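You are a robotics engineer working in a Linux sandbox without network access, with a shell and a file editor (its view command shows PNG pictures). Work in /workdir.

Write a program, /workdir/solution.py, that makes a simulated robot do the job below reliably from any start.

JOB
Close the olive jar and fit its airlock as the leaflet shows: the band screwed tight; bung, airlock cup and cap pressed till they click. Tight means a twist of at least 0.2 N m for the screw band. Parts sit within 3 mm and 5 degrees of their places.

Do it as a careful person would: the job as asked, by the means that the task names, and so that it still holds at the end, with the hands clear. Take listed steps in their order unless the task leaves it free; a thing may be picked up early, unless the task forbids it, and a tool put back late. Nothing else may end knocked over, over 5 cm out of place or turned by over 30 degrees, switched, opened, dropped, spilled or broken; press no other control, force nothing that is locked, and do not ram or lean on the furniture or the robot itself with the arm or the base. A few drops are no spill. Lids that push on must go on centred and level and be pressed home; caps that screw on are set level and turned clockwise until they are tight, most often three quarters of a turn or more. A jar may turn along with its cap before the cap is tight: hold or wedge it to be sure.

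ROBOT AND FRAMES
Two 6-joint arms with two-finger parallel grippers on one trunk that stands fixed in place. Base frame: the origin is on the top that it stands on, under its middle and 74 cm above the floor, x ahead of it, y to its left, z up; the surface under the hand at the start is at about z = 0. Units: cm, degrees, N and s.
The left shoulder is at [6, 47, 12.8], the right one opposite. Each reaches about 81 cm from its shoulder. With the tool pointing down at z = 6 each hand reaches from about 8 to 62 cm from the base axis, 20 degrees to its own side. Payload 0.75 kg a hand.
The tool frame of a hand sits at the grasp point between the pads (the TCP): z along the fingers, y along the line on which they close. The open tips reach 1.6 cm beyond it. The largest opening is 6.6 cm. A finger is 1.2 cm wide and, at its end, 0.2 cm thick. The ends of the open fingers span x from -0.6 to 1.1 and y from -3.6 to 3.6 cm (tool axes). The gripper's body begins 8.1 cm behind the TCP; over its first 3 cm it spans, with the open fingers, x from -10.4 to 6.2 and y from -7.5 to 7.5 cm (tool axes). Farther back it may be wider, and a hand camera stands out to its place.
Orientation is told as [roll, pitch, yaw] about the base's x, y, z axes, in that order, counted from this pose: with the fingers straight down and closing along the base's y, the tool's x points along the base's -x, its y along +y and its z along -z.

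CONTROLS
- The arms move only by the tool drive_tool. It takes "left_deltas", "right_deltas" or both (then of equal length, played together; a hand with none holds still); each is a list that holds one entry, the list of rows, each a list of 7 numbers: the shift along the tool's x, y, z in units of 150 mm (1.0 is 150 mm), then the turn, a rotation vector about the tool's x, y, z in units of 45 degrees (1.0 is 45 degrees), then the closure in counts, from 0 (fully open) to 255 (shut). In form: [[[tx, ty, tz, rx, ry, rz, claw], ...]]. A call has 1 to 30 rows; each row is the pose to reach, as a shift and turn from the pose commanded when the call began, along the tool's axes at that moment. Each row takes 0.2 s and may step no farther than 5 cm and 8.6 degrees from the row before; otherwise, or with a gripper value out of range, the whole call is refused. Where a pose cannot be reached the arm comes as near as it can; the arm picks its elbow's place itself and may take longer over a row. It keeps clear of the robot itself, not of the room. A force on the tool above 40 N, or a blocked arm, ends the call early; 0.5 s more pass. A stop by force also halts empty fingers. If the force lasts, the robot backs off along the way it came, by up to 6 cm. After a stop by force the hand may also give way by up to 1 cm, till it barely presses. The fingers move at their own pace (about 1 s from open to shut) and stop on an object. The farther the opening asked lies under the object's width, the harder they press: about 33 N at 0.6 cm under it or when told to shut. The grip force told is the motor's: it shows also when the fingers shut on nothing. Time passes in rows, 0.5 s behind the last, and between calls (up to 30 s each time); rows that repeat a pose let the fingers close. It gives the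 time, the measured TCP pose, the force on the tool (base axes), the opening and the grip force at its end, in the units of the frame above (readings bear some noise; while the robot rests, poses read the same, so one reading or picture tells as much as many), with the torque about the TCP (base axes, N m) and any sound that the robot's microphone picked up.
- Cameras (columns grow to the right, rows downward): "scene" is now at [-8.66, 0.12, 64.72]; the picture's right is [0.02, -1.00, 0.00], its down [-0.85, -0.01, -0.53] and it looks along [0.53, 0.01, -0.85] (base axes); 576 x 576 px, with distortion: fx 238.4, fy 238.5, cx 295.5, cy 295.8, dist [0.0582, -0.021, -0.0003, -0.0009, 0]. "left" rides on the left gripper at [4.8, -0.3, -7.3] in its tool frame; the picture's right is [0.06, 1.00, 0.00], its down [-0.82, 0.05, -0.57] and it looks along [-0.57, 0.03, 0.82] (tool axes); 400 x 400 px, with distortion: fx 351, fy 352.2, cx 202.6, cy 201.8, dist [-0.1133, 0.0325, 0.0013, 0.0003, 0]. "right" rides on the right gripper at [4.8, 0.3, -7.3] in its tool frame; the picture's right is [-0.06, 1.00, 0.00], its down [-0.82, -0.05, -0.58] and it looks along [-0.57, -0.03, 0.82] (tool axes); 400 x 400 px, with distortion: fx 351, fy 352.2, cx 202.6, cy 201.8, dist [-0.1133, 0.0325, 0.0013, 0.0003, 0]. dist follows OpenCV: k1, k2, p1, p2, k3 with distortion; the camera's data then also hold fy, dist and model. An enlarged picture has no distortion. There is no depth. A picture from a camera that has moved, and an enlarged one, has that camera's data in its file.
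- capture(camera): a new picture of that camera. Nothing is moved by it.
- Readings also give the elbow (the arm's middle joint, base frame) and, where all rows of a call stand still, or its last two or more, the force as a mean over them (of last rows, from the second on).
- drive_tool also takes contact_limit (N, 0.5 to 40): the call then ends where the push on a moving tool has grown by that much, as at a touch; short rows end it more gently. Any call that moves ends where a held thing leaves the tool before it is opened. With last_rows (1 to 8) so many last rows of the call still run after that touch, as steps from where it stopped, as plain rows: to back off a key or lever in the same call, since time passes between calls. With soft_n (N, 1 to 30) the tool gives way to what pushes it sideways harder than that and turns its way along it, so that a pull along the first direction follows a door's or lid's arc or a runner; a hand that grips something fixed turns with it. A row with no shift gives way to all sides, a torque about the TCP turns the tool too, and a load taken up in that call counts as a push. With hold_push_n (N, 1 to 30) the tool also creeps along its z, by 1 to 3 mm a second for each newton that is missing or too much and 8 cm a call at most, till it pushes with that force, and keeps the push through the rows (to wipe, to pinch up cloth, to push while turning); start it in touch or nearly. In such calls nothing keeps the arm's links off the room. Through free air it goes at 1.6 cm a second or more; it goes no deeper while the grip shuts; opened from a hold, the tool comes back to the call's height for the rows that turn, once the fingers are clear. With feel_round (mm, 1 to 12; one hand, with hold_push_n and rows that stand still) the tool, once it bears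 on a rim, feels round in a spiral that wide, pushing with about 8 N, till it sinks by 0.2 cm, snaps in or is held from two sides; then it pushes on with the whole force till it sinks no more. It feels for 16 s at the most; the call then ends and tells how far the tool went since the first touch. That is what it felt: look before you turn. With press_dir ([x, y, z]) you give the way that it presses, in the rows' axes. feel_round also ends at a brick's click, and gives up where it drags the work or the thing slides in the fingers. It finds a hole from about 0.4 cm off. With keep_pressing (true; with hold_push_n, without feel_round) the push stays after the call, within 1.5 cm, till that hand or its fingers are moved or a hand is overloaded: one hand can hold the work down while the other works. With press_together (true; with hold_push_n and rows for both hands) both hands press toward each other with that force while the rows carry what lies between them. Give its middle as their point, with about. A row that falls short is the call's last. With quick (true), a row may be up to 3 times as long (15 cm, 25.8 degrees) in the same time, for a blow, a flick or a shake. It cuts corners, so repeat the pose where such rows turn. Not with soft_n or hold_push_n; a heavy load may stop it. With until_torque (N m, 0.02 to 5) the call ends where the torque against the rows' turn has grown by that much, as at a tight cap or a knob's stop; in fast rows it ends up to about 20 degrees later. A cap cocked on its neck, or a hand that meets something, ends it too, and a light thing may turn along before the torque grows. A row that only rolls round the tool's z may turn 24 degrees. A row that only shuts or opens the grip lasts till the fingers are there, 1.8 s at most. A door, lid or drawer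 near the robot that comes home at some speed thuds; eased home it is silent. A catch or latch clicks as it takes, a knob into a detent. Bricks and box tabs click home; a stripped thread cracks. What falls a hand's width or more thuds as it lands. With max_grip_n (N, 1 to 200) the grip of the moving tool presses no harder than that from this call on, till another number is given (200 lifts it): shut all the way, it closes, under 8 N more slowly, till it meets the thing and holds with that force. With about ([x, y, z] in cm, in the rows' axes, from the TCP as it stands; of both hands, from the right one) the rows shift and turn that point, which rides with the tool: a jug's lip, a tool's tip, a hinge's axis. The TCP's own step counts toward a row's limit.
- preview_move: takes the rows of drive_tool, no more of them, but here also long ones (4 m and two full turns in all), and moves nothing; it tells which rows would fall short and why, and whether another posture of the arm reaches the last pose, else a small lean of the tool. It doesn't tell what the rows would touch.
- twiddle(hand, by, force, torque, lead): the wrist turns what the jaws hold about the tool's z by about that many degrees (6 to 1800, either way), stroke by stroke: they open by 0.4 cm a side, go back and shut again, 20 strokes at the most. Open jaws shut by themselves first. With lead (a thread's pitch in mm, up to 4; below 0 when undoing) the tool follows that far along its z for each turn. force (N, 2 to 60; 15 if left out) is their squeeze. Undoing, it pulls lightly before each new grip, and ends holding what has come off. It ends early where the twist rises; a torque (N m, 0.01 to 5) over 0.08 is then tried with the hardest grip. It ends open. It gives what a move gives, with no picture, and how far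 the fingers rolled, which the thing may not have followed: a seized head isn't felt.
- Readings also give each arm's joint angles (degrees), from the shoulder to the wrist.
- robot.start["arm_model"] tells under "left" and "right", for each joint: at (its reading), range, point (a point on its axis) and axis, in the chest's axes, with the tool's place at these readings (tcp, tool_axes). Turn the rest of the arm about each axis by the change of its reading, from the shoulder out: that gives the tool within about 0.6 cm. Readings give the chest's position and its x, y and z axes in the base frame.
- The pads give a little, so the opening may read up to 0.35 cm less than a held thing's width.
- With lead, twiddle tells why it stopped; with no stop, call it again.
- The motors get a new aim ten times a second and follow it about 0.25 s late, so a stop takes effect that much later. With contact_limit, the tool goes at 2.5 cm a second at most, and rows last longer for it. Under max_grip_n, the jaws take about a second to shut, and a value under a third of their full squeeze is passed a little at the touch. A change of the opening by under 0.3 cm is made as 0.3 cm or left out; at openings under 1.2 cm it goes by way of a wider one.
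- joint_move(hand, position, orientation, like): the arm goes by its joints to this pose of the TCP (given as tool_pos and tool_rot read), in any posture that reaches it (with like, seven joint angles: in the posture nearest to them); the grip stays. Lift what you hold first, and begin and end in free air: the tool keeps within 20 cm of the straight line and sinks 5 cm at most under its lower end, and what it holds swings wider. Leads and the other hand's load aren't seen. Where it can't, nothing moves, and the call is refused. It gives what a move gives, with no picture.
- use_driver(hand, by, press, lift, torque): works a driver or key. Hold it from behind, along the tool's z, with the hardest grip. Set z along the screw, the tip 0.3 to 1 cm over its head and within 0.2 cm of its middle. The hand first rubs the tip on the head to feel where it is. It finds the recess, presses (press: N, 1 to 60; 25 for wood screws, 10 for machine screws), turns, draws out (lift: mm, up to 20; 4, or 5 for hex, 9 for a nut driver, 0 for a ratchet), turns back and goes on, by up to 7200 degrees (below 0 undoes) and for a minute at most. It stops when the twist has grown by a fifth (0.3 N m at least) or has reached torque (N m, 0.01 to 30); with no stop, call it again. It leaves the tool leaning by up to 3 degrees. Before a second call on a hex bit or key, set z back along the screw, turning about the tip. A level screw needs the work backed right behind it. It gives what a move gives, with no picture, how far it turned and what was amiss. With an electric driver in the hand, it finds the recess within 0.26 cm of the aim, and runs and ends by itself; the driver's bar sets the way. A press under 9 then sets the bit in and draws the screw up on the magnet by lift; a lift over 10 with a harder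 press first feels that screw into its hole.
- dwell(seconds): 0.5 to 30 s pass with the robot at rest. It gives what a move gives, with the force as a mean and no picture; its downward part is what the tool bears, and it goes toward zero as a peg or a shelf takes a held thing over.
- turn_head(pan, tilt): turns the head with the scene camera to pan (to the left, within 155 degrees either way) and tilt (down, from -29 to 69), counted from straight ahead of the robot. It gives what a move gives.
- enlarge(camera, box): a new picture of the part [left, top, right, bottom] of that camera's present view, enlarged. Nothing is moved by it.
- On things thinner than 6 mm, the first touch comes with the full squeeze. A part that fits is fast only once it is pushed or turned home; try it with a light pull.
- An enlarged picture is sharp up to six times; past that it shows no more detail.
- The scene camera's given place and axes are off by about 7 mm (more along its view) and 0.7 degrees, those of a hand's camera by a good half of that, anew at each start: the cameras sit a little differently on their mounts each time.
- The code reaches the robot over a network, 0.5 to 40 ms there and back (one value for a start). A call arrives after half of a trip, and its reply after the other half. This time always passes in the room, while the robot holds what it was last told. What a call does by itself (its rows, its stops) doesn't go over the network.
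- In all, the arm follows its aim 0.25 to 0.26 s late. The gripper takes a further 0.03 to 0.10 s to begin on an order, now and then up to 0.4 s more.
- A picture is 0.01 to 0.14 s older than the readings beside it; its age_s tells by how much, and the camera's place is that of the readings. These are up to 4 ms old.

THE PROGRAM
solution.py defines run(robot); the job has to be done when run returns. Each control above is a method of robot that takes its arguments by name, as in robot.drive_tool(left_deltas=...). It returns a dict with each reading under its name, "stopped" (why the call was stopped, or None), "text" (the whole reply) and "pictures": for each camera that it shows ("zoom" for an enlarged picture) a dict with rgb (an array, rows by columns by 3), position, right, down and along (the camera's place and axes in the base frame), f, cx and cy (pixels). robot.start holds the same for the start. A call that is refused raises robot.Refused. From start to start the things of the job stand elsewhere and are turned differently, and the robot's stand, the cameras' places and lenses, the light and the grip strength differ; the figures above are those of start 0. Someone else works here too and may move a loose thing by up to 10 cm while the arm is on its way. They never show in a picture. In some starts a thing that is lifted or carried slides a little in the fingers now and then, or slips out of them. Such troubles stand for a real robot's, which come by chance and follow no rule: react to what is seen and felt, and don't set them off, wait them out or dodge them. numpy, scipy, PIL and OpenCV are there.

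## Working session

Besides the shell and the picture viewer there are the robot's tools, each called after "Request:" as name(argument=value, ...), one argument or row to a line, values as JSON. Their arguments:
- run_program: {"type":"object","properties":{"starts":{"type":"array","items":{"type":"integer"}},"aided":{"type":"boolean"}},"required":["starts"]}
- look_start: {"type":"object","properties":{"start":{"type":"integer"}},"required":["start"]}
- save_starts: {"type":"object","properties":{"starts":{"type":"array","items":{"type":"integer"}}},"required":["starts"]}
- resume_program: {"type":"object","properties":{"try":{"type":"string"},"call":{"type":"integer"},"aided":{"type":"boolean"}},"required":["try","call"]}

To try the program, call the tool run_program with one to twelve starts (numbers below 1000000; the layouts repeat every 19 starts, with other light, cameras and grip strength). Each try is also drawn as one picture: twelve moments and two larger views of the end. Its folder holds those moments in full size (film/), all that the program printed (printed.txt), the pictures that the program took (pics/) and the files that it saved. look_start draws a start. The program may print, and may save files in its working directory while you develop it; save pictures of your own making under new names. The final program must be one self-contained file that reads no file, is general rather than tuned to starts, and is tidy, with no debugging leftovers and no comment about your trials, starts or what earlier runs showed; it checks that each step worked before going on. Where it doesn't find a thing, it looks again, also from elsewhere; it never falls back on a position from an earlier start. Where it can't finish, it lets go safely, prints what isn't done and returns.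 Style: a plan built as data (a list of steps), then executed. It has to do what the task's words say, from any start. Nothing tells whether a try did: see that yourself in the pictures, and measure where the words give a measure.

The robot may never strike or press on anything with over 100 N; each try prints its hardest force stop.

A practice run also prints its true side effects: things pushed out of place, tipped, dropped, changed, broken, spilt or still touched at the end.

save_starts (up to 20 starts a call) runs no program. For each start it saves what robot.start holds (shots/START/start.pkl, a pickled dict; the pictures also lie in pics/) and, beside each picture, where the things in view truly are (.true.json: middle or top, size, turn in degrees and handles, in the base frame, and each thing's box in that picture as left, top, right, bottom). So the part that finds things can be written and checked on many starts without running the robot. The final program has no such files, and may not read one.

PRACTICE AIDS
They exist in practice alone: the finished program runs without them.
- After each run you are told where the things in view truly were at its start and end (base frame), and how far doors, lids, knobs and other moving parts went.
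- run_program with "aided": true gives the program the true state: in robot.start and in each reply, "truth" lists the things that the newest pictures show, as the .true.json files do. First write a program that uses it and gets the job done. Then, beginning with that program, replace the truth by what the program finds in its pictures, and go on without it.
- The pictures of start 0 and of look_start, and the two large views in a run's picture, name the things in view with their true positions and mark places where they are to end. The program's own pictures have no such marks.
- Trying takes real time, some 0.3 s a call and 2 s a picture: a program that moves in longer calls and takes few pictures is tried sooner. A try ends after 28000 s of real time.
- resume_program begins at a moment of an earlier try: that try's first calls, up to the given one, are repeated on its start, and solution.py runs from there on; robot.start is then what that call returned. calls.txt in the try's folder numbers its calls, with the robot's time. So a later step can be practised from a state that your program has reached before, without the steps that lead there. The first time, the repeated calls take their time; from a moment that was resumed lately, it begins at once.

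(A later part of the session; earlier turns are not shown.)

```bash
cd /workdir; ls runs/035_start3; grep -n -E "STEP|TROUBLE|GAUGE|STOP|heard" runs/035_start3/log.txt | cut -c1-220 | head -120
```

```text
calls.txt
film
film.png
log.txt
pics
printed.txt
saved.pkl
solution.py
27:[28 64] GAUGE weight held [-0.09  0.02  0.01] slant 0.3 sup 0.82 w 1.64
33:[33 71] GAUGE weight free [-0.14  0.07  0.  ] slant 0.3 sup 0.95 w 2.26
55:[54 107] GAUGE seal held [ 0.01 -0.13  0.25] slant 1.5 sup 1.00 w 0.7
61:[59 114] GAUGE seal free [-0.02  0.    0.39] slant 1.7 sup 0.97 w 1.44
70:[70 133] GAUGE seal free [-0.05  0.03  0.11] slant 0.7 sup 0.96 w 4.21
98:[89 166] GAUGE lid held [-0.03 -0.13 -0.14] slant 0.3 sup 0.79 w 2.42
103:[94 175] GAUGE lid free [-0.02 -0.12 -0.2 ] slant 0.4 sup 0.98 w 3.39
127:[119 225] GAUGE band held [-0.08 -0.02  1.43] slant 0.7 sup 0.98 w 5.81
128:[121 234] STOP stopped in row 2 (left hand): it sank and bears again, or is held from two sides; the commanded pose is now the measured one
134:[122 234] GAUGE band held [0.1  0.03 0.66] slant 0.1 sup 0.98 w 5.69
139:[126 240] GAUGE band free [ 0.18 -0.02  0.66] slant 0.1 sup 0.93 w 6.59
170:[195 388] STOP stopped in row 13 (left hand): the torque grew by the amount asked; the commanded pose is now the measured one
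176:[206 405] STOP stopped in row 3 (left hand): the torque grew by the amount asked; the commanded pose is now the measured one
226:[233 460] GAUGE bung held [-0.14  0.    0.54] slant 0.5 sup 0.99 w 2.65
232:[238 469] GAUGE bung free [-0.14  0.03  0.11] slant 0.4 sup 0.95 w 3.67
242:[252 492] TEXT heard: snap
259:[266 523] STOP stopped in row 8 (right hand): the force on the tool changed by as much as was asked; the commanded pose now lies on the row's line, as far along as the tool got
294:[291 567] GAUGE cup held [-0.03 -0.25  0.43] slant 6.3 sup 0.82 w 3.55
303:[301 589] GAUGE cup free [-0.06  0.04  0.01] slant 0.5 sup 0.96 w 6.59
311:[314 612] TEXT heard: snap
335:[337 650] GAUGE float held [-0.07  0.1   1.87] slant 1.2 sup 0.96 w 2.11
341:[342 656] GAUGE float free [-0.31  0.19  0.02] slant 1.9 sup 0.87 w 2.54
346:[344 660] GAUGE float free [-0.31  0.19  0.01] slant 2.0 sup 0.88 w 2.54
350:[347 664] TROUBLE the float is not where it was expected
361:[361 687] GAUGE float free [-0.33  0.17  0.02] slant 1.8 sup 0.94 w 0.59
366:[363 692] GAUGE float free [-0.32  0.18  0.04] slant 1.7 sup 0.94 w 0.59
369:[367 698] TROUBLE the float is not where it was expected
380:[381 721] GAUGE float free [-0.31  0.18  0.03] slant 1.5 sup 0.93 w 0.59
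385:[383 725] GAUGE float free [-0.3   0.18  0.03] slant 1.3 sup 0.90 w 0.59
388:[386 729] TROUBLE the float is not where it was expected
400:[400 754] GAUGE float free [-0.3   0.18  0.04] slant 1.0 sup 0.96 w 0.59
405:[402 759] GAUGE float free [-0.31  0.18  0.03] slant 1.4 sup 0.90 w 0.59
408:[407 768] TROUBLE the float is not where it was expected
419:[421 789] GAUGE float free [-0.31  0.21  0.02] slant 2.1 sup 0.87 w 0.59
424:[423 794] GAUGE float free [-0.33  0.22  0.  ] slant 3.0 sup 0.84 w 0.59
427:[426 798] TROUBLE the float is not where it was expected
438:[440 822] GAUGE float free [-0.31  0.19  0.03] slant 1.5 sup 0.90 w 0.59
443:[442 827] GAUGE float free [-0.32  0.19  0.02] slant 2.1 sup 0.92 w 0.59
446:[445 831] TROUBLE the float is not where it was expected
458:[459 856] GAUGE float free [-0.31  0.18  0.04] slant 1.3 sup 0.97 w 0.59
463:[461 860] GAUGE float free [-0.31  0.2   0.04] slant 1.5 sup 0.96 w 0.59
466:[464 864] TROUBLE the float is not where it was expected
477:[478 888] GAUGE float free [-0.3   0.17  0.03] slant 1.3 sup 0.93 w 0.59
482:[480 892] GAUGE float free [-0.3   0.19  0.05] slant 1.0 sup 0.92 w 0.59
485:[483 896] TROUBLE the float is not where it was expected
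496:[497 919] GAUGE float free [-0.32  0.21  0.02] slant 2.3 sup 0.86 w 0.59
501:[499 923] GAUGE float free [-0.32  0.19  0.02] slant 1.9 sup 0.96 w 0.59
504:[502 927] TROUBLE the float is not where it was expected
515:[516 950] GAUGE float free [-0.31  0.18  0.03] slant 1.5 sup 0.96 w 0.59
520:[518 954] GAUGE float free [-0.32  0.18  0.03] slant 1.6 sup 0.91 w 0.59
523:[521 958] TROUBLE the float is not where it was expected
534:[535 983] GAUGE float free [-0.31  0.19  0.04] slant 1.4 sup 0.96 w 0.59
539:[537 987] GAUGE float free [-0.3   0.16  0.03] slant 1.2 sup 0.95 w 0.59
542:[541 993] TROUBLE the float is not where it was expected
554:[555 1016] GAUGE float free [-0.3   0.18  0.04] slant 1.1 sup 0.92 w 0.59
565:[557 1021] GAUGE float free [-0.37  0.18  0.  ] slant 5.1 sup 0.79 w 0.59
568:[561 1030] TROUBLE the float is not where it was expected
579:[575 1052] GAUGE float free [-0.32  0.18  0.03] slant 1.7 sup 0.95 w 0.59
584:[577 1056] GAUGE float free [-0.31  0.19  0.04] slant 1.4 sup 0.95 w 0.59
587:[580 1060] TROUBLE the float is not where it was expected
599:[594 1084] GAUGE float free [-0.31  0.17  0.03] slant 1.5 sup 0.96 w 0.59
604:[596 1089] GAUGE float free [-0.31  0.18  0.05] slant 1.2 sup 0.94 w 0.59
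607:[599 1093] TROUBLE the float is not where it was expected
618:[613 1115] GAUGE float free [-0.31  0.17  0.03] slant 1.5 sup 0.93 w 0.59
623:[615 1120] GAUGE float free [-0.31  0.18  0.04] slant 1.4 sup 0.96 w 0.59
626:[620 1128] TROUBLE the float is not where it was expected
637:[634 1150] GAUGE float free [-0.3   0.18  0.04] slant 1.3 sup 0.97 w 0.59
642:[636 1155] GAUGE float free [-0.31  0.18  0.03] slant 1.4 sup 0.93 w 0.59
645:[641 1163] TROUBLE the float is not where it was expected
656:[655 1187] GAUGE float free [-0.32  0.17  0.04] slant 1.4 sup 0.97 w 0.59
661:[657 1192] GAUGE float free [-0.3   0.18  0.04] slant 1.2 sup 0.92 w 0.59
664:[661 1198] TROUBLE the float is not where it was expected
675:[675 1220] GAUGE float free [-0.3   0.18  0.04] slant 1.2 sup 0.93 w 0.59
680:[677 1225] GAUGE float free [-0.31  0.18  0.04] slant 1.2 sup 0.96 w 0.59
683:[680 1229] TROUBLE the float is not where it was expected
694:[694 1252] GAUGE float free [-0.32  0.19  0.03] slant 1.7 sup 0.92 w 0.59
699:[696 1257] GAUGE float free [-0.3   0.19  0.05] slant 1.0 sup 0.94 w 0.59
702:[699 1261] TROUBLE the float is not where it was expected
719:[713 1283] GAUGE float free [-0.32  0.12  0.  ] slant 3.5 sup 0.80 w 0.59
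724:[715 1291] GAUGE float free [-0.31  0.18  0.03] slant 1.6 sup 0.96 w 0.59
727:[718 1295] TROUBLE the float is not where it was expected
738:[732 1317] GAUGE float free [-0.3   0.11  0.  ] slant 2.9 sup 0.82 w 0.59
743:[734 1322] GAUGE float free [-0.31  0.17  0.03] slant 1.5 sup 0.95 w 0.59
746:[737 1326] TROUBLE the float is not where it was expected
757:[751 1350] GAUGE float free [-0.31  0.18  0.03] slant 1.4 sup 0.94 w 0.59
762:[753 1355] GAUGE float free [-0.31  0.17  0.03] slant 1.4 sup 0.96 w 0.59
765:[757 1361] TROUBLE the float is not where it was expected
776:[771 1384] GAUGE float free [-0.32  0.17  0.03] slant 1.4 sup 0.94 w 0.59
781:[773 1388] GAUGE float free [-0.31  0.17  0.03] slant 1.4 sup 0.95 w 0.59
784:[778 1397] TROUBLE the float is not where it was expected
795:[792 1419] GAUGE float free [-0.32  0.17  0.04] slant 1.5 sup 0.96 w 0.59
800:[794 1423] GAUGE float free [-0.3   0.18  0.03] slant 1.3 sup 0.94 w 0.59
803:[801 1436] TROUBLE the float is not where it was expected
```

```bash
cd /workdir; sed -n 312,385p runs/035_start3/log.txt | cut -c1-230; cat dev/sh.py; for s in 1 2 4 5 7 8 9 11 13 15 18; do echo == $s; grep -E "GAUGE float|TRUE.*float" runs/035_start$s/log.txt | cut -c1-200 | head -30; done
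```

```text
[314 612] bear 1.97 12.0 went [-0.01  0.03 -1.75] F [5.4, -10.4, 22.3]
[317 616] put float
[317 616] take left float
[319 621]    TRUE lid [-0.2  0.  17.2] tilt 0; bung [-0.2  0.  18.4] tilt 0; cup [-0.2  0.  21.4] tilt 0
[319 621]   fit#164 float moved [ 0.58 -0.82  0.23] turn [-0.5  -0.18  0.  ] at [17.92  2.9   0.23] sup 0.98 fill 0.97 
[321 624]   fit#165 float moved [0.06 0.08 0.07] turn [ 0.06  0.19 -0.  ] at [17.94  3.06  0.25] sup 0.97 fill 0.97 
[323 626]   fit#166 float moved [ 0.   -0.03  0.02] turn [ 0.01 -0.02 -0.  ] at [17.96  3.03  0.27] sup 0.96 fill 0.97 
[327 632]   fit#167 float moved [ 0.06 -0.05  0.02] turn [-1.4  -0.28  0.  ] at [17.8   3.69  3.29] sup 1.00 fill 0.90 
[327 632] approach left float
[329 636]    TRUE float [-4.8  1.5 33. ] tilt 2
[329 636]   fit#168 float moved [-0.02  0.01 -0.29] turn [-0.19  0.11 -0.  ] at [25.36  3.09 31.58] sup 1.00 fill 0.94 
[329 636]   fit#169 bung+cup moved [ 0.01 -0.   -0.17] turn [-0.77 -0.94  0.  ] at [30.4   1.35  0.18] sup 0.98 fill 0.96 rel [-4.52  1.31  0.01]
[329 636] align left float
[332 641]    TRUE float [-0.3  0.1 27.9] tilt 1
[332 641]   fit#170 float moved [-0.   -0.03 -0.04] turn [ 0.18 -0.    0.  ] at [29.85  1.75 26.44] sup 1.00 fill 0.95 
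[332 641]   fit#171 bung+cup moved [ 0.06 -0.1   0.14] turn [-0.3  0.3  0. ] at [29.76  1.63  0.21] sup 1.00 fill 0.89 rel [-0.05 -0.01  0.  ]
[335 646]    TRUE weight [-0.2  0.1 14.4] tilt 0; float [-0.2  0.1 27. ] tilt 2
[335 646]   fit#172 float moved [0.02 0.02 0.04] turn [-0.03 -0.06  0.  ] at [30.    1.76 25.59] sup 1.00 fill 0.95 
[335 646]   fit#173 bung+cup moved [ 0.02 -0.01  0.03] turn [0.01 0.01 0.  ] at [29.94  1.78  0.24] sup 1.00 fill 0.91 rel [ 0.05 -0.02  0.  ]
[336 650] bear 2.85 0.0 went [ 0.   -0.11 -3.  ] F [2.4, -2.7, 5.1]
[337 650]    TRUE float [-0.2  0.1 24. ] tilt 0
[337 650]   fit#174 float moved [-0.01  0.06 -0.03] turn [0.15 0.08 0.  ] at [29.92  1.83 22.55] sup 0.96 fill 0.87 rel [ 0.31 -0.62 -0.01]
[337 650]   fit#175 bung+cup moved [ 0.04 -0.06  0.09] turn [ 0.36  0.4  -0.  ] at [29.84  1.86  0.33] sup 0.81 fill 0.94 rel [-0.08  0.11  0.  ]
[337 650] GAUGE float held [-0.07  0.1   1.87] slant 1.2 sup 0.96 w 2.11
[340 654] in_place float
[340 654] come_over float
[342 656]    TRUE float [-0.4  0.2 22.1] tilt 0
[342 656]   fit#176 float moved [-0.23  0.14 -0.03] turn [ 2.27  2.39 -0.  ] at [29.65  1.99 20.56] sup 0.87 fill 0.85 rel [ 1.14 -1.01 -0.03]
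[342 656]   fit#177 bung+cup moved [ 0.02 -0.   -0.05] turn [ 1.27  0.75 -0.  ] at [29.7   2.25  0.2 ] sup 0.96 fill 0.96 rel [-0.31  0.19  0.01]
[342 656] GAUGE float free [-0.31  0.19  0.02] slant 1.9 sup 0.87 w 2.54
[342 656] centre float
[342 656] come_over float
[344 660]   fit#178 float moved [-0.23  0.14 -0.03] turn [ 2.32  2.45 -0.  ] at [29.64  1.99 20.56] sup 0.88 fill 0.85 rel [ 1.18 -1.03 -0.04]
[344 660]   fit#179 bung+cup moved [ 0.01  0.01 -0.03] turn [ 1.27  0.72 -0.  ] at [29.7   2.25  0.21] sup 0.96 fill 0.96 rel [-0.31  0.19  0.01]
[344 660] GAUGE float free [-0.31  0.19  0.01] slant 2.0 sup 0.88 w 2.54
[344 660] press left float 2.0
[347 664]    TRUE band [ 0.   0.  16.2] tilt 0 yaw -109.0
[347 664]   fit#180 float moved [ 0.04 -0.08 -0.01] turn [ 0.4  -0.29 -0.03] at [29.69  1.92 20.55] sup 0.31 fill 0.22 
[347 664] TROUBLE the float is not where it was expected
[347 664] start_afresh 11
[355 672] SURVEY jar[29.62  2.49]s0:0.85 cap[ 23.03 -20.55]s0:0.98 fix 142
[355 672] put float
[355 672] in_place float
[355 672] come_over float
[357 682]   fit#184 bung+cup+float moved [-0.1   0.09 -0.13] turn [ 0.01  0.   -0.  ] at [29.85  1.88  0.11] sup 0.68 fill 0.64 
[360 687]   fit#185 bung+cup+float moved [ 0.11 -0.12  0.1 ] turn [ 0.  0. -0.] at [29.96  1.75  0.21] sup 0.54 fill 0.75 
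[360 687]   fit#186 bung+cup moved [ 0.11 -0.13  0.09] turn [ 0.01  0.   -0.  ] at [29.96  1.75  0.21] sup 1.00 fill 0.73 
[361 687]   fit#187 float moved [-0.27  0.17  0.06] turn [ 1.5   2.43 -0.  ] at [29.63  1.96 20.62] sup 0.94 fill 0.85 rel [ 1.2  -0.75 -0.03]
[361 687]   fit#188 bung+cup moved [-0.    0.03  0.04] turn [ 1.12  0.64 -0.  ] at [29.73  2.19  0.25] sup 0.94 fill 0.95 rel [-0.33  0.17  0.01]
[361 687] GAUGE float free [-0.33  0.17  0.02] slant 1.8 sup 0.94 w 0.59
[361 687] centre float
[361 687] come_over float
[363 692]   fit#189 float moved [-0.26  0.17  0.02] turn [ 1.59  2.34 -0.  ] at [29.64  1.96 20.58] sup 0.94 fill 0.86 rel [ 1.16 -0.78 -0.02]
[363 692]   fit#190 bung+cup moved [ 0.    0.02 -0.02] turn [ 1.15  0.72 -0.  ] at [29.71  2.18  0.2 ] sup 0.94 fill 0.95 rel [-0.32  0.19  0.01]
[363 692] GAUGE float free [-0.32  0.18  0.04] slant 1.7 sup 0.94 w 0.59
[363 692] press left float 2.0
[367 698]   fit#191 float moved [ 0.03 -0.01  0.04] turn [ 0.35 -0.49 -0.03] at [29.68  1.96 20.62] sup 0.28 fill 0.17 
[367 698] TROUBLE the float is not where it was expected
[367 698] start_afresh 11
[375 706] SURVEY jar[29.63  2.5 ]s0:0.84 cap[ 23.04 -20.55]s0:0.98 fix 142
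[375 706] put float
[375 706] in_place float
[375 706] come_over float
[377 716]   fit#195 bung+cup+float moved [-0.09  0.14 -0.13] turn [ 0.    0.01 -0.  ] at [29.87  1.88  0.08] sup 0.72 fill 0.65 
[380 721]   fit#196 bung+cup+float moved [ 0.08 -0.13  0.15] turn [ 0.01  0.01 -0.  ] at [29.95  1.75  0.22] sup 0.56 fill 0.73 
[380 721]   fit#197 bung+cup moved [ 0.08 -0.14  0.14] turn [ 0.01  0.01 -0.  ] at [29.95  1.75  0.22] sup 1.00 fill 0.76 
[381 721]   fit#198 float moved [-0.27  0.19  0.02] turn [ 1.5   2.17 -0.  ] at [29.63  1.98 20.6 ] sup 0.93 fill 0.88 rel [ 1.1  -0.77 -0.02]
[381 721]   fit#199 bung+cup moved [-0.01  0.05 -0.  ] turn [ 1.17  0.69 -0.  ] at [29.69  2.22  0.22] sup 0.95 fill 0.95 rel [-0.31  0.18  0.01]
[381 721] GAUGE float free [-0.31  0.18  0.03] slant 1.5 sup 0.93 w 0.59
[381 721] centre float
[381 721] come_over float
[383 725]   fit#200 float moved [-0.26  0.2   0.01] turn [ 1.54  1.97 -0.  ] at [29.64  1.99 20.58] sup 0.90 fill 0.89 rel [ 1.01 -0.79 -0.02]
[383 725]   fit#201 bung+cup moved [-0.    0.05 -0.02] turn [ 1.16  0.68 -0.  ] at [29.71  2.22  0.2 ] sup 0.95 fill 0.95 rel [-0.3   0.18  0.01]
[383 725] GAUGE float free [-0.3   0.18  0.03] slant 1.3 sup 0.90 w 0.59
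"""sh.py [s=400] [-r] RUN_START:n,n,n ... : show fits"""
from env import *
a=sys.argv[1:]; raw='-r' in a; guess='-g' in a; a=[x for x in a if x[0]!='-']; size=400
if a[0].startswith('s='): size=int(a.pop(0)[2:])
ims=[];lab=[]
for x in a:
    d,ns=x.split(':'); r,st=d.split('_'); S=load(f'/workdir/runs/{int(r):03d}_start{st}')
    for i in map(int,ns.split(',')):
        s=S[i]; v=s['view']; ms=([s['guess' if guess else 'body']] if 'body' in s else [])+s.get('others',[])
        k=2 if size>450 else 1
        ims.append(v.rgb if raw else draw(v,ms,k=k,others=s.get('others',[]))); lab.append(f"{d}:{i} {s['tag']} {ms[0].support if ms else 0:.2f}")
mont(ims,min(len(ims),1600//size),size,labels=lab)
== 1
[373 714]    TRUE float [-3.8  1.  33.3] tilt 2
[376 719]    TRUE float [-0.1 -0.1 28. ] tilt 0
[378 722]    TRUE float [-0.1  0.  27.1] tilt 0
[380 725]    TRUE float [-0.1  0.  24. ] tilt 1
[380 725] GAUGE float held [-0.09 -0.    1.93] slant 0.9 sup 0.95 w 2.17
[385 731]    TRUE lid [ 0.   0.  17.2] tilt 0; float [-0.1 -0.1 22.1] tilt 0
[385 731] GAUGE float free [-0.1  -0.02  0.04] slant 0.5 sup 0.92 w 2.55
[387 734] GAUGE float free [-0.11 -0.01  0.04] slant 0.7 sup 0.91 w 2.55
[411 779]    TRUE float [-0.1  0.  22.1] tilt 0; cup [ 0.   0.  21.4] tilt 0; cap [ 0.  -0.1 24.7] tilt 0
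[426 803]    TRUE lid [ 0.   0.  17.2] tilt 0; float [ 0.   0.  22.1] tilt 0; cap [ 0.   0.  24.7] tilt 0
== 2
[339 695]    TRUE float [ 1.3 -4.2 33.3] tilt 2
[342 700]    TRUE float [ 0.2  0.  28.3] tilt 1
[348 712]    TRUE float [-0.1  0.  27.1] tilt 0
[350 715]    TRUE float [-0.1  0.1 24.1] tilt 1
[350 715] GAUGE float held [-0.03  0.07  1.98] slant 0.5 sup 0.98 w 2.12
[355 721]    TRUE float [ 0.   0.1 22.1] tilt 0
[355 721] GAUGE float free [0.02 0.05 0.06] slant 0.5 sup 0.91 w 2.54
[357 724] GAUGE float free [0.01 0.05 0.06] slant 0.5 sup 0.91 w 2.54
== 4
[365 734]    TRUE float [-4.3  2.1 34.1] tilt 2
[368 739]    TRUE float [-0.1 -0.4 28.2] tilt 1
[371 744]    TRUE float [ 0.1  0.  27. ] tilt 1
[375 750]    TRUE float [ 0.1 -0.1 24.1] tilt 2
[375 750] GAUGE float held [-0.03  0.04  2.04] slant 1.0 sup 1.00 w 2.16
[380 756]    TRUE lid [ 0.  -0.1 17.2] tilt 0; float [ 0.1 -0.1 22.1] tilt 0; bung [ 0.  -0.1 18.4] tilt 0
[380 756] GAUGE float free [-0.06 -0.01  0.06] slant 0.5 sup 0.97 w 2.58
[382 759] GAUGE float free [-0.06 -0.01  0.06] slant 0.5 sup 0.96 w 2.58
[415 826]    TRUE float [ 0.  -0.1 22.1] tilt 0; cap [ 0.1 -0.1 25.5] tilt 0
== 5
[326 660]    TRUE float [-3.6  2.  34.4] tilt 2
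[329 665]    TRUE float [-0.1 -0.2 28.2] tilt 1
[333 672]    TRUE lid [-0.1 -0.1 17.2] tilt 0; float [-0.1  0.  26.9] tilt 1
[335 675]    TRUE float [-0.1 -0.1 24. ] tilt 1; bung [-0.1 -0.1 18.4] tilt 0
[335 675] GAUGE float held [-0.04 -0.05  2.  ] slant 0.4 sup 0.97 w 2.17
[340 681]    TRUE float [-0.1  0.  22.1] tilt 0; band [ 0.   0.  16.2] tilt 0 yaw -129.0
[340 681] GAUGE float free [-0.01  0.09  0.  ] slant 0.8 sup 0.86 w 2.56
[342 684] GAUGE float free [-0.01  0.09  0.  ] slant 0.8 sup 0.86 w 2.56
== 7
[419 874]    TRUE float [-5.1  1.  32.6] tilt 4
[422 880]    TRUE float [ 0.1 -0.2 28.2] tilt 0
[424 883]    TRUE float [ 0.   0.  27.1] tilt 1; bung [ 0.   0.  18.4] tilt 0
[426 886]    TRUE float [ 0.  -0.1 23.7] tilt 3; band [ 0.   0.  16.2] tilt 0 yaw -17.0
[426 886] GAUGE float held [-0.15  0.09  1.67] slant 2.6 sup 1.00 w 2.14
[430 892]    TRUE weight [ 0.1 -0.1 14.4] tilt 0; lid [ 0.   0.  17.2] tilt 0; float [ 0.1  0.  28.7] tilt 1
[434 899]    TRUE float [ 0.1  0.  27.3] tilt 1
[440 911]    TRUE float [ 0.1 -0.1 26.7] tilt 1
[442 914]    TRUE float [ 0.1 -0.2 24.1] tilt 2
[442 914] GAUGE float held [ 0.01 -0.14  1.98] slant 2.1 sup 0.97 w 2.12
[447 922]    TRUE float [ 0.  -0.1 28.1] tilt 0; cup [ 0.   0.  21.4] tilt 0
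[450 928]    TRUE seal [-0.1  0.  16.3] tilt 0; float [ 0.1  0.  27.1] tilt 0
[452 931]    TRUE float [ 0.2 -0.2 23.7] tilt 3
[452 931] GAUGE float held [ 0.06 -0.08  1.62] slant 2.0 sup 1.00 w 2.12
[457 937]    TRUE float [ 0.2 -0.3 22.1] tilt 4; bung [ 0.   0.  18.4] tilt 0
[457 937] GAUGE float free [ 0.19 -0.32  0.03] slant 1.1 sup 0.99 w 2.52
[459 940] GAUGE float free [ 0.17 -0.29  0.05] slant 0.8 sup 0.98 w 2.52
[477 970] GAUGE float free [ 0.19 -0.3   0.  ] slant 0.6 sup 0.99 w 0.6
[483 979] GAUGE float free [ 0.18 -0.31  0.01] slant 0.2 sup 0.98 w 0.6
[500 1007] GAUGE float free [ 0.23 -0.39  0.  ] slant 2.0 sup 0.97 w 0.6
[502 1012] GAUGE float free [ 0.19 -0.3   0.01] slant 0.5 sup 0.97 w 0.6
[520 1040] GAUGE float free [ 0.15 -0.28  0.01] slant 1.0 sup 0.96 w 0.6
[522 1044] GAUGE float free [ 0.2  -0.32  0.  ] slant 0.5 sup 0.97 w 0.6
[542 1077] GAUGE float free [ 0.19 -0.33  0.  ] slant 0.4 sup 0.99 w 0.6
[544 1081] GAUGE float free [ 0.16 -0.3   0.01] slant 0.5 sup 0.98 w 0.6
[562 1110] GAUGE float free [ 0.21 -0.34  0.  ] slant 0.6 sup 0.98 w 0.6
[564 1114] GAUGE float free [ 0.21 -0.35  0.  ] slant 0.8 sup 0.98 w 0.6
[583 1146] GAUGE float free [ 0.21 -0.36  0.  ] slant 1.0 sup 0.99 w 0.6
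[585 1150] GAUGE float free [ 0.22 -0.34  0.  ] slant 0.8 sup 0.98 w 0.6
[603 1180] GAUGE float free [ 0.12 -0.27  0.01] slant 1.8 sup 0.95 w 0.6
== 8
[385 781]    TRUE float [ 3.3 -2.  33. ] tilt 5
[388 786]    TRUE float [-0.1  0.  28. ] tilt 0
[393 795]    TRUE float [ 0.   0.2 27.2] tilt 1
[395 798]    TRUE lid [ 0.   0.1 17.2] tilt 0; float [ 0.1  0.3 23.9] tilt 1
[395 798] GAUGE float held [0.07 0.09 1.83] slant 0.9 sup 0.97 w 2.13
[400 804]    TRUE float [ 0.1  0.3 22.1] tilt 0
[400 804] GAUGE float free [ 0.1   0.16 -0.02] slant 0.3 sup 0.90 w 2.52
[402 806] GAUGE float free [0.1  0.13 0.04] slant 0.4 sup 0.95 w 2.52
== 9
[337 659]    TRUE float [-4.3  0.8 34. ] tilt 2
[340 664]    TRUE float [ 0.   0.  28.1] tilt 0
[342 667]    TRUE float [ 0.  0. 27.] tilt 0; band [ 0.   0.  16.2] tilt 0 yaw -9.0
[344 671]    TRUE float [ 0.   0.  24.2] tilt 1; bung [ 0.   0.  18.4] tilt 0
[344 671] GAUGE float held [-0.04 -0.02  2.12] slant 1.2 sup 0.99 w 2.15
[349 677]    TRUE float [-0.1 -0.1 22.1] tilt 0
[349 677] GAUGE float free [-0.   -0.22  0.02] slant 3.7 sup 0.90 w 2.55
[351 680] GAUGE float free [-0.16 -0.06  0.06] slant 0.9 sup 0.99 w 2.55
[388 753]    TRUE weight [-0.2  0.1 14.4] tilt 0; float [ 0.  -0.1 22.1] tilt 0; cap [ 0.   0.  24.7] tilt 0
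== 11
[381 746]    TRUE float [ 2.4 -2.6 32.9] tilt 7
[384 752]    TRUE float [ 0.1  0.1 28.1] tilt 1
[389 761]    TRUE float [-0.2  0.1 27.2] tilt 0; bung [-0.1  0.1 18.4] tilt 0
[391 765]    TRUE float [-0.1  0.2 24.1] tilt 2
[391 765] GAUGE float held [ 0.04 -0.    2.1 ] slant 1.2 sup 0.96 w 2.13
[396 770]    TRUE float [ 0.   0.2 22.1] tilt 0; band [ 0.   0.  16.2] tilt 0 yaw 29.0
[396 770] GAUGE float free [0.09 0.09 0.  ] slant 0.4 sup 0.89 w 2.55
[398 774] GAUGE float free [0.12 0.13 0.  ] slant 1.5 sup 0.93 w 2.55
== 13
[356 749]    TRUE float [-5.3  1.3 32.6] tilt 2
[359 754]    TRUE float [-0.2  0.2 27.9] tilt 2
[363 761]    TRUE float [-0.4  0.4 27.1] tilt 4
[365 765]    TRUE seal [-0.1  0.1 16.3] tilt 0; float [-0.4  0.4 23.7] tilt 3
[365 765] GAUGE float held [-0.13  0.13  1.76] slant 2.3 sup 0.80 w 2.15
[370 776]    TRUE float [-0.3  0.2 27.9] tilt 5; bung [-0.1  0.1 18.4] tilt 0
[372 779]    TRUE float [-0.2  0.1 27.3] tilt 2
[374 782]    TRUE lid [-0.1  0.1 17.2] tilt 0; float [-0.1  0.1 24.1] tilt 0
[374 782] GAUGE float held [ 0.02 -0.03  2.06] slant 1.4 sup 0.92 w 2.15
[379 788]    TRUE float [-0.1  0.  22.1] tilt 0; band [ 0.   0.  16.2] tilt 0 yaw -56.0
[379 788] GAUGE float free [-0.03 -0.02  0.  ] slant 0.7 sup 0.86 w 2.55
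[381 791] GAUGE float free [-0.03 -0.02  0.04] slant 0.4 sup 0.89 w 2.55
[418 864]    TRUE float [-0.1  0.1 22.1] tilt 0; cap [-0.3  0.2 25.2] tilt 11
== 15
[346 682]    TRUE float [ 1.1 -4.3 32.7] tilt 1
[349 687]    TRUE float [-0.1  0.1 28.1] tilt 1
[353 694]    TRUE float [-0.1  0.1 26.7] tilt 0
[355 698]    TRUE float [-0.1  0.1 24. ] tilt 2; bung [-0.1  0.1 18.4] tilt 0
[355 698] GAUGE float held [-0.02 -0.02  1.94] slant 1.0 sup 0.98 w 2.14
[360 704]    TRUE float [-0.2  0.2 22.1] tilt 0
[360 704] GAUGE float free [-0.2   0.22  0.  ] slant 3.8 sup 0.85 w 2.53
[362 707] GAUGE float free [-0.21  0.23  0.  ] slant 4.1 sup 0.84 w 2.53
[380 734] GAUGE float free [-0.25  0.16  0.  ] slant 4.6 sup 0.85 w 0.6
[382 738] GAUGE float free [-0.23  0.15  0.  ] slant 4.4 sup 0.84 w 0.6
[399 764] GAUGE float free [-0.23  0.17  0.  ] slant 4.2 sup 0.83 w 0.6
[401 768] GAUGE float free [-0.16  0.05  0.06] slant 0.6 sup 0.96 w 0.6
== 18
[371 760]    TRUE float [-4.8  1.9 33.7] tilt 2
[374 765]    TRUE float [-0.1 -0.4 28.1] tilt 1
[379 774]    TRUE float [ 0.1  0.1 27. ] tilt 0; band [ 0.   0.  16.2] tilt 0 yaw 132.0
[382 778]    TRUE float [ 0.   0.1 27. ] tilt 0
[384 782]    TRUE float [-0.1  0.  24. ] tilt 1
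[384 782] GAUGE float held [-0.1   0.03  1.95] slant 1.1 sup 0.99 w 2.12
[389 787]    TRUE float [ 0.1  0.  22.1] tilt 0
[389 787] GAUGE float free [0.07 0.02 0.02] slant 0.7 sup 0.94 w 2.53
[391 790] GAUGE float free [0.07 0.03 0.03] slant 0.6 sup 0.95 w 2.53
[466 934]    TRUE float [ 0.1  0.  22.1] tilt 0; cap [ 0.   0.  30.5] tilt 18
```

```bash
cd /workdir; cat src/c_vision.py
```

```text
# ---------------------------------------------------------------- vision

class View:
    """A picture with its camera; white is the table's log colour as this camera sees it."""

    def __init__(self, picture, white=(0.18, -0.38, 5.4)):
        self.rgb = np.asarray(picture["rgb"])
        self.eye = np.array(picture["position"], float)
        u, _, v = np.linalg.svd(np.column_stack([picture[k] for k in ("right", "down", "along")]))
        self.axes = u @ v
        self.focal = np.array([picture["f"], picture.get("fy", picture["f"])], float)
        self.centre = np.array([picture["cx"], picture["cy"]], float)
        self.lens = np.array(picture.get("dist", np.zeros(5)), float)
        self.size = np.array(self.rgb.shape[1::-1])
        self.white = np.array(white)
        self.fingers = []

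    def project(self, points):
        local = (np.asarray(points, float) - self.eye) @ self.axes
        xy = local[..., :2] / np.maximum(local[..., 2:], 0.1)
        x, y = xy[..., 0], xy[..., 1]
        k1, k2, p1, p2, _ = self.lens
        r2 = np.minimum(x * x + y * y, 3.0)
        gain = 1 + k1 * r2 + k2 * r2 * r2
        bent = np.stack([x * gain + 2 * p1 * x * y + p2 * (r2 + 2 * x * x),
                         y * gain + 2 * p2 * x * y + p1 * (r2 + 2 * y * y)], -1)
        return bent * self.focal + self.centre

    def rays(self, pixels):
        xy = (np.asarray(pixels, float).reshape(-1, 1, 2) - self.centre) / self.focal
        xy = cv2.undistortPoints(xy, np.eye(3), self.lens).reshape(-1, 2)
        return unit(np.column_stack([xy, np.ones(len(xy))]) @ self.axes.T)

    def on_level(self, pixels, height):
        rays = self.rays(pixels)
        return self.eye + rays * ((height - self.eye[2]) / np.minimum(rays[:, 2:], -1e-3))

    def scale(self, point):
        """Pixels to the cm at a point."""
        return self.focal[0] / max((point - self.eye) @ self.axes[:, 2], 0.1)

    def inside(self, pixels, margin=0.0):
        return np.all((pixels >= margin) & (pixels <= self.size - 1 - margin), axis=-1)

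    def around(self, points):
        """The piece of the view that holds the points."""
        pixels = np.clip(self.project(points), 0, self.size - 1).astype(int)
        low, high = np.maximum(pixels.min(0) - 8, 0), pixels.max(0) + 8
        piece = copy(self)
        piece.rgb, piece.centre = self.rgb[low[1]:high[1], low[0]:high[0]], self.centre - low
        piece.size = np.array(piece.rgb.shape[1::-1])
        piece.fingers = [(*plane, outline - np.float32(low)) for *plane, outline in self.fingers]
        return piece

    def logs(self, blur):
        return np.log(cv2.GaussianBlur(self.rgb.astype(np.float32), (0, 0), blur) + 6.0)

    def likeness(self, logs, tint):
        """How much each pixel looks like a tint (None: like the black fingers), from 0 to 1."""
        if tint is None:
            return 1.0 - ramp(logs.max(-1), 4.45, 5.0)
        chroma = logs[..., ::2] - logs[..., 1:2] - self.white[:2]
        strength, way = np.hypot(*tint[:2]), unit(tint[:2])
        along, across = chroma @ way / strength, chroma @ (way[1], -way[0])
        width = 0.06 + 0.2 * strength * np.maximum(along, 1.0)
        return (ramp(along, 0.25, 0.6) * (1 - ramp(along, 2.0, 2.6)) * np.exp(-(across / width) ** 4 / 2)
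                * ramp(logs.max(-1) - self.white[2], tint[2] - 0.4, tint[2]))

    def behind_fingers(self, points):
        hidden = np.zeros(len(points), bool)
        for normal, offset, outline in self.fingers:
            pixels = self.project(points)
            covered = [cv2.pointPolygonTest(outline, (float(u), float(v)), True) > -4 for u, v in pixels]
            hidden |= np.array(covered, bool) & (points @ normal > offset)
        return hidden


@dataclass
class Edges:
    """Samples along a model's visible edges; side tells on which side of the picture's normal a tint lies."""
    points: np.ndarray
    tangents: np.ndarray
    tints: list
    side: np.ndarray

    def keep(self, mask):
        return Edges(self.points[mask], self.tangents[mask], self.tints, self.side[:, mask])

    def in_picture(self, view):
        pixels = view.project(self.points)
        along = unit(view.project(self.points + 0.01 * self.tangents) - pixels)
        return pixels, np.column_stack([along[:, 1], -along[:, 0]])


@dataclass
class Body:
    """Parts stacked on one axis, as (name, height of its foot), and where they stand."""
    parts: tuple
    pos: np.ndarray
    axis: np.ndarray = field(default_factory=UP.copy)
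    support: float = 0.0
    squash: np.ndarray = field(default_factory=np.eye(3).copy)

    def at(self, height):
        return self.pos + height * self.axis

    @property
    def span(self):
        heights = [z + foot for name, foot in self.parts for _, z in SHAPES[name].profile]
        return min(heights), max(heights)

    @property
    def middle(self):
        return self.at(np.mean(self.span))

    @property
    def radius(self):
        return max(SHAPES[name].radius for name, _ in self.parts)

    @property
    def slant(self):
        return angle(UP, self.axis)

    @property
    def name(self):
        return self.parts[-1][0]

    @property
    def upset(self):
        """Whether it lies otherwise than usual."""
        return abs(self.slant - SHAPES[self.parts[0][0]].rests[0]) > 20.0

    @property
    def loose(self):
        """Whether it is down on the table rather than on the jar."""
        return self.pos[2] < 8.0

    def frame(self):
        return turn(swing(UP, self.axis)) if self.axis[2] > -0.999 else np.diag([1.0, -1.0, -1.0])

    def moved(self, shift=0.0, rotation=np.eye(3), about=None):
        about = self.middle if about is None else about
        return replace(self, pos=about + rotation @ (self.pos - about) + shift, axis=rotation @ self.axis,
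                       squash=rotation @ self.squash @ rotation.T)

    def moved_to(self, spot):
        return self.moved(flat(spot - self.middle))

    def hull(self):
        ring = np.array([heading(a) for a in range(0, 360, 30)]) @ self.frame().T * self.radius
        return np.vstack([ring + self.at(z) for z in self.span])

    def faces(self):
        """Rows of r, z, dr, dz and the part's number, one for each cone or ring of the surface."""
        rows = []
        for number, (name, foot) in enumerate(self.parts):
            corners = np.array(SHAPES[name].profile, float) + (0, foot)
            steps = np.roll(corners, -1, 0) - corners
            rows += [(*c, *s, number) for c, s in zip(corners, steps) if c[0] + abs(s[0]) > 0]
        return np.array(rows)

    def cast(self, eye, rays):
        """Distance to the first hit of each ray, and the number of the part hit (-1: none)."""
        inverse = np.linalg.inv(self.squash @ self.frame())
        o, d = inverse @ (eye - self.pos), rays @ inverse.T
        r, z, dr, dz, number = self.faces().T
        dx, dy, dh = d[:, :1], d[:, 1:2], d[:, 2:]
        level = np.abs(dz) < 1e-6
        slope = dr / np.where(level, 1.0, dz)
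        r0, r1 = r + slope * (o[2] - z), slope * dh
        a, b, c = dx * dx + dy * dy - r1 * r1, o[0] * dx + o[1] * dy - r0 * r1, o[0] ** 2 + o[1] ** 2 - r0 * r0
        with np.errstate(all="ignore"):
            root = np.sqrt(b * b - a * c)
            t = np.where(level, (z - o[2]) / dh, np.array([(-b - root) / a, (-b + root) / a]))
            share = np.where(level, (np.hypot(o[0] + t * dx, o[1] + t * dy) - r) / dr, (o[2] + t * dh - z) / dz)
            t = np.where((share >= 0) & (share <= 1) & (t > 0), t, np.inf).min(0)
        nearest = t.min(1)
        return nearest, np.where(np.isfinite(nearest), number[t.argmin(1)], -1)

    def edges(self, view, others=(), margin=3):
        """Creases and contours that the view shows."""
        frame, scale = self.squash @ self.frame(), view.scale(self.middle)
        eye = np.linalg.solve(frame, view.eye - self.pos)
        pitch = max(0.05 * self.radius, 1.5 / scale)
        points, tangents = [], []
        faces = self.faces()
        for r, z, dr, dz, _ in faces:
            if r > 0:
                a = np.linspace(0, 2 * np.pi, int(2 * np.pi * r / pitch) + 6, endpoint=False)
                points.append(np.column_stack([r * np.cos(a), r * np.sin(a), np.full(len(a), z)]))
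                tangents.append(np.column_stack([-np.sin(a), np.cos(a), 0 * a]))
            cosine = (r + dr / dz * (eye[2] - z)) / max(np.hypot(*eye[:2]), 1e-6) if abs(dz) > 1e-6 else 2.0
            count = int(np.hypot(dr, dz) / pitch)
            if abs(cosine) < 1 and count:
                share = (np.arange(count)[:, None] + 0.5) / count
                for sign in (1, -1):
                    out = heading(bearing(eye) + sign * np.degrees(np.arccos(cosine)))
                    points.append((r + share * dr) * out + (z + share * dz) * UP)
                    tangents.append(np.tile(unit(dr * out + dz * UP), (count, 1)))
        points, tangents = np.vstack(points) @ frame.T + self.pos, np.vstack(tangents) @ frame.T
        distance = np.linalg.norm(points - view.eye, axis=1)
        across = unit(np.cross(tangents, points - view.eye)) * 0.004
        seen = np.maximum(*(self.cast(view.eye, unit(points + s * across - view.eye))[0] for s in (1, -1)))
        keep = (seen > distance - 0.05) & view.inside(view.project(points), margin)
        points, tangents, across, distance = points[keep], tangents[keep], across[keep] * 15, distance[keep]
        keep = ~view.behind_fingers(points)
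        for other in others:
            for s in (1, -1):
                keep &= other.cast(view.eye, unit(points + s * across - view.eye))[0] > distance
        edges = Edges(points[keep], tangents[keep], [SHAPES[name].tint for name, _ in self.parts],
                      np.zeros((len(self.parts), keep.sum())))
        if keep.any():
            pixels, normals = edges.in_picture(view)
            for s in (1, -1):
                hit = self.cast(view.eye, view.rays(pixels + s * normals * 0.05 * scale))[1]
                edges.side += s * (hit == np.arange(len(self.parts))[:, None])
        return edges


@dataclass
class Fingers:
    """The outline of the two open finger ends, as a model to be fitted like a body."""
    pos: np.ndarray
    axes: np.ndarray
    opening: float
    support: float = 0.0
    radius: float = 1.5

    @property
    def middle(self):
        return self.pos + FINGER_TIP * self.axes[:, 2]

    def moved(self, shift=0.0, rotation=np.eye(3)):
        return replace(self, pos=self.middle + rotation @ (self.pos - self.middle) + shift, axes=rotation @ self.axes)

    def corner(self, side, x, outer, back):
        """A point on a finger's long edge, so far back from the tip."""
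        y = self.opening / 2 + outer * (0.2 + 0.27 * back)
        return self.pos + self.axes @ (x * (0.5 + 0.21 * back), side * y, FINGER_TIP - back)

    def edges(self, view, others=(), margin=3):
        points, tangents = [], []
        for side in (1, -1):
            outline = [self.corner(side, *c) for c in ((1, 1, 2), (1, 1, 0), (1, 0, 0), (-1, 0, 0), (-1, 0, 2.5))]
            for a, b in zip(outline, outline[1:]):
                count = int(np.linalg.norm(b - a) / 0.06)
                points.append(a + (b - a) * (np.arange(count)[:, None] + 0.5) / count)
                tangents.append(np.tile(side * unit(b - a), (count, 1)))
        edges = Edges(np.vstack(points), np.vstack(tangents), [None], np.ones((1, sum(map(len, points)))))
        return edges.keep(view.inside(view.project(edges.points), margin))

    def shadows(self, view):
        """For each finger: the half space behind its inner face, and its outline in the view."""
        result = []
        for side in (1, -1):
            corners = [self.corner(side, x, outer, back) for x in (1, -1) for outer in (0, 1) for back in (0, 5)]
            normal = side * self.axes[:, 1]
            outline = cv2.convexHull(view.project(np.array(corners)).astype(np.float32))
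            result.append((normal, self.pos @ normal + self.opening / 2 - 0.1, outline))
        return result


FINGER_TIP = 1.6


def search(view, model, reach, rise, others=()):
    """Slide the model by up to reach, and about rise in height, to where tints and edges agree best."""
    scale = view.scale(model.middle)
    edges = model.edges(view, margin=-reach * scale)
    if len(edges.points) < 10:
        return model
    shrink = min(1.0, 22.0 / (scale * min(model.radius, 2.0)))
    logs = cv2.resize(view.logs(0.5 / shrink), None, fx=shrink, fy=shrink, interpolation=cv2.INTER_LINEAR)
    free = np.ones(logs.shape[:2], np.uint8)
    for other in others:
        rays = view.rays((np.argwhere(free < 2)[:, ::-1] + 0.5) / shrink - 0.5)
        free &= (other.cast(view.eye, rays)[1] < 0).reshape(free.shape)
    free = cv2.erode(free, np.ones((5, 5), np.uint8), borderValue=0)
    span = int(reach * scale * shrink) + 2
    pad = 2 * span + 2

    def window(image, pixel):
        u, v = np.clip(np.round(pixel).astype(int) + pad - span, 0, np.array(image.shape[::-1]) - 2 * span - 1)
        return image[v:v + 2 * span + 1, u:u + 2 * span + 1]

    gx, gy = (cv2.Sobel(logs, cv2.CV_32F, *order, scale=1.0) for order in ((1, 0), (0, 1)))
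    slopes = [np.pad(free * (np.tanh(np.linalg.norm(gx * np.cos(a) + gy * np.sin(a), axis=2))
                             - 0.7 * np.tanh(np.linalg.norm(gy * np.cos(a) - gx * np.sin(a), axis=2))), pad)
              for a in np.arange(8) * np.pi / 8]
    tints = [np.pad(view.likeness(logs, tint), pad) for tint in edges.tints]
    free = np.pad(free, pad)
    ray = model.middle - view.eye
    down, right = np.mgrid[-span:span + 1, -span:span + 1] / (scale * shrink)
    depth = np.hypot(rise, 0.7 * reach)
    best, found = -np.inf, model
    count = int(depth / np.linalg.norm(ray) / 0.03) + 1
    for farther in np.linspace(-depth, depth, 2 * count + 1):
        pixels, normals = replace(edges, points=edges.points + farther * unit(ray)).in_picture(view)
        pixels = (pixels + 0.5) * shrink - 0.5
        way = np.round(np.arctan2(normals[:, 1], normals[:, 0]) / np.pi * 8).astype(int) % 8
        score, seen = np.zeros((2, *down.shape))
        for i, pixel in enumerate(pixels):
            score += 0.6 * window(slopes[way[i]], pixel)
            seen += window(free, pixel)
            for tint, side in zip(tints, edges.side[:, i]):
                if side:
                    step = 1.5 * side * normals[i]
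                    score += (window(tint, pixel + step) - window(tint, pixel - step)) * window(free, pixel)
        higher = right * view.axes[2, 0] + down * view.axes[2, 1] + farther * unit(ray)[2]
        score /= 0.75 * seen + 0.25 * len(pixels)
        score -= 0.04 * ((right ** 2 + down ** 2) / reach ** 2 + (farther / depth) ** 2 + (higher / rise) ** 2)
        v, u = np.unravel_index(score.argmax(), score.shape)
        if score[v, u] > best:
            best = score[v, u]
            pixel = view.project(model.middle) + np.array([u - span, v - span]) / shrink
            found = model.moved(view.eye + view.rays(pixel)[0] * (np.linalg.norm(ray) + farther) - model.middle)
    return found


def nearest_edges(view, logs, edges, width):
    """For each sample: the offset along its normal to the best edge, and how far to trust it."""
    pixels, normals = edges.in_picture(view)
    steps = np.arange(-2 * width - 2.5, 2 * width + 2.6, 0.5)
    grid = pixels[:, None] + steps[:, None] * normals[:, None]
    strip = np.stack([map_coordinates(logs[..., c], (grid[..., 1], grid[..., 0]), order=1, mode="nearest")
                      for c in range(3)], -1)
    contrast = np.linalg.norm(strip[:, 4:] - strip[:, :-4], axis=2)
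    slope = np.linalg.norm(np.exp(strip[:, 4:]) - np.exp(strip[:, :-4]), axis=2)
    strength = contrast / (contrast + 0.15)
    for tint, side in zip(edges.tints, edges.side):
        like = view.likeness(strip, tint)
        like = np.pad(like, ((0, 0), (4, 4)), mode="edge")
        strength += 0.7 * np.maximum(side[:, None] * (like[:, 12:] - like[:, :-12]), 0) * ramp(contrast, 0.03, 0.1)
    peak = np.zeros_like(slope, bool)
    peak[:, 1:-1] = (slope[:, 1:-1] >= slope[:, :-2]) & (slope[:, 1:-1] > slope[:, 2:])
    steps = steps[2:-2]
    merit = peak * strength * np.exp(-0.5 * (steps / width) ** 2)
    rows, best = np.arange(len(pixels)), np.clip(merit.argmax(1), 1, len(steps) - 2)
    before, here, after = (slope[rows, best + k] for k in (-1, 0, 1))
    offset = steps[best] + np.clip(0.25 * (before - after) / np.minimum(before - 2 * here + after, -1e-9), -0.5, 0.5)
    return offset, np.minimum(strength[rows, best], 1.0) * peak[rows, best] * ramp(contrast[rows, best], 0.03, 0.08)


def refine(view, model, lean, others=(), within=1.0):
    """Fit the model to the picture's edges: its place within about so many cm, its axis within about lean degrees."""
    fine = np.clip(view.scale(model.middle) / 45.0, 0.7, 1.6)
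    coarse = max(view.scale(model.middle) * min(model.radius, 2.0) / 14.0, 1.5 * fine)
    prior = np.diag(np.r_[np.ones(3) * within, [lean] * 3] ** -2.0)
    total, logs = np.zeros(6), view.logs(0.8 * fine)
    for width in np.r_[np.geomspace(coarse, 1.2 * fine, 7), [1.2 * fine] * 2]:
        edges = model.edges(view, others)
        if len(edges.points) < 10:
            return replace(model, support=0.0)
        offset, trust = nearest_edges(view, logs, edges, width)
        pixels, normals = edges.in_picture(view)
        pull = np.column_stack([((view.project(edges.points + 0.01 * e) - pixels) * normals).sum(1) / 0.01
                                for e in np.eye(3)])
        jacobian = np.column_stack([pull, np.radians(np.cross(edges.points - model.middle, pull))])
        step = np.zeros(6)
        for _ in range(5):
            weight = trust / (1 + ((offset - jacobian @ step) / (0.6 * width)) ** 2) / (2 * fine) ** 2
            step = np.linalg.solve(jacobian.T * weight @ jacobian + prior, jacobian.T * weight @ offset - prior @ total)
        total += step
        model = model.moved(step[:3], turn(step[3:]))
    outline = np.abs(edges.side).max(0) > 0
    hits = ramp(trust, 0.2, 0.6) * (np.abs(offset) < 1.5 * fine)
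    whole = np.abs(model.edges(view, margin=-1000).side).max(0).sum()
    return replace(model, support=float(hits[outline].sum() / max(outline.sum(), 0.25 * whole, 1)))


def fit(view, model, reach, rise, lean, others=()):
    guesses = (model, search(view, model, reach, rise, others))
    return max((refine(view, guess, lean, others, min(reach / 2, 1.0)) for guess in guesses), key=lambda m: m.support)


def best_fit(view, guesses, reach, lean, others=()):
    """The first guess's fit if it is a good one, else the best of them all."""
    best = fit(view, guesses[0], reach, 0.7 * reach, 3.0, others)
    most = best.support + 0.08
    for guess in guesses:
        if most > 0.88:
            break
        body = fit(view, guess, 1.5, 1.0, lean, others)
        if body.support > most and fill(view, body, others) > 0.5:
            best, most = body, body.support
    return best


def fill(view, body, others=()):
    """How much of the top part's visible face has its tint."""
    corners = np.clip(view.project(body.hull()), 0, view.size - 1)
    pixels = np.stack(np.meshgrid(*np.linspace(corners.min(0), corners.max(0), 40).T), -1).reshape(-1, 2)
    rays = view.rays(pixels)
    distance, number = body.cast(view.eye, rays)
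    seen = number == len(body.parts) - 1
    for other in others:
        seen &= other.cast(view.eye, rays)[0] > distance
    seen[seen] = ~view.behind_fingers(view.eye + rays[seen] * distance[seen, None])
    u, v = np.round(pixels[seen]).astype(int).T
    return float(view.likeness(view.logs(1.5)[v, u], SHAPES[body.name].tint).sum() / max(seen.sum(), 10))


def table_white(view):
    """Log colour of the wooden top, which fills most of the bright part of the view."""
    logs = view.logs(1.5)[::4, ::4].reshape(-1, 3)
    grid = np.stack(np.meshgrid(*(np.arange(0, n, 4) for n in view.size)), -1).reshape(-1, 2)
    spots = view.on_level(grid, 0.0)
    top = (spots[:, 0] > 0) & (spots[:, 0] < 55) & (np.abs(spots[:, 1]) < 50) & (logs[:, 0] > 4.6)
    colour = np.column_stack([logs[:, ::2] - logs[:, 1:2], logs[:, 0]])
    top &= colour[:, 1] < -0.2
    return np.median(colour[top], axis=0) if top.sum() > 200 else view.white
```

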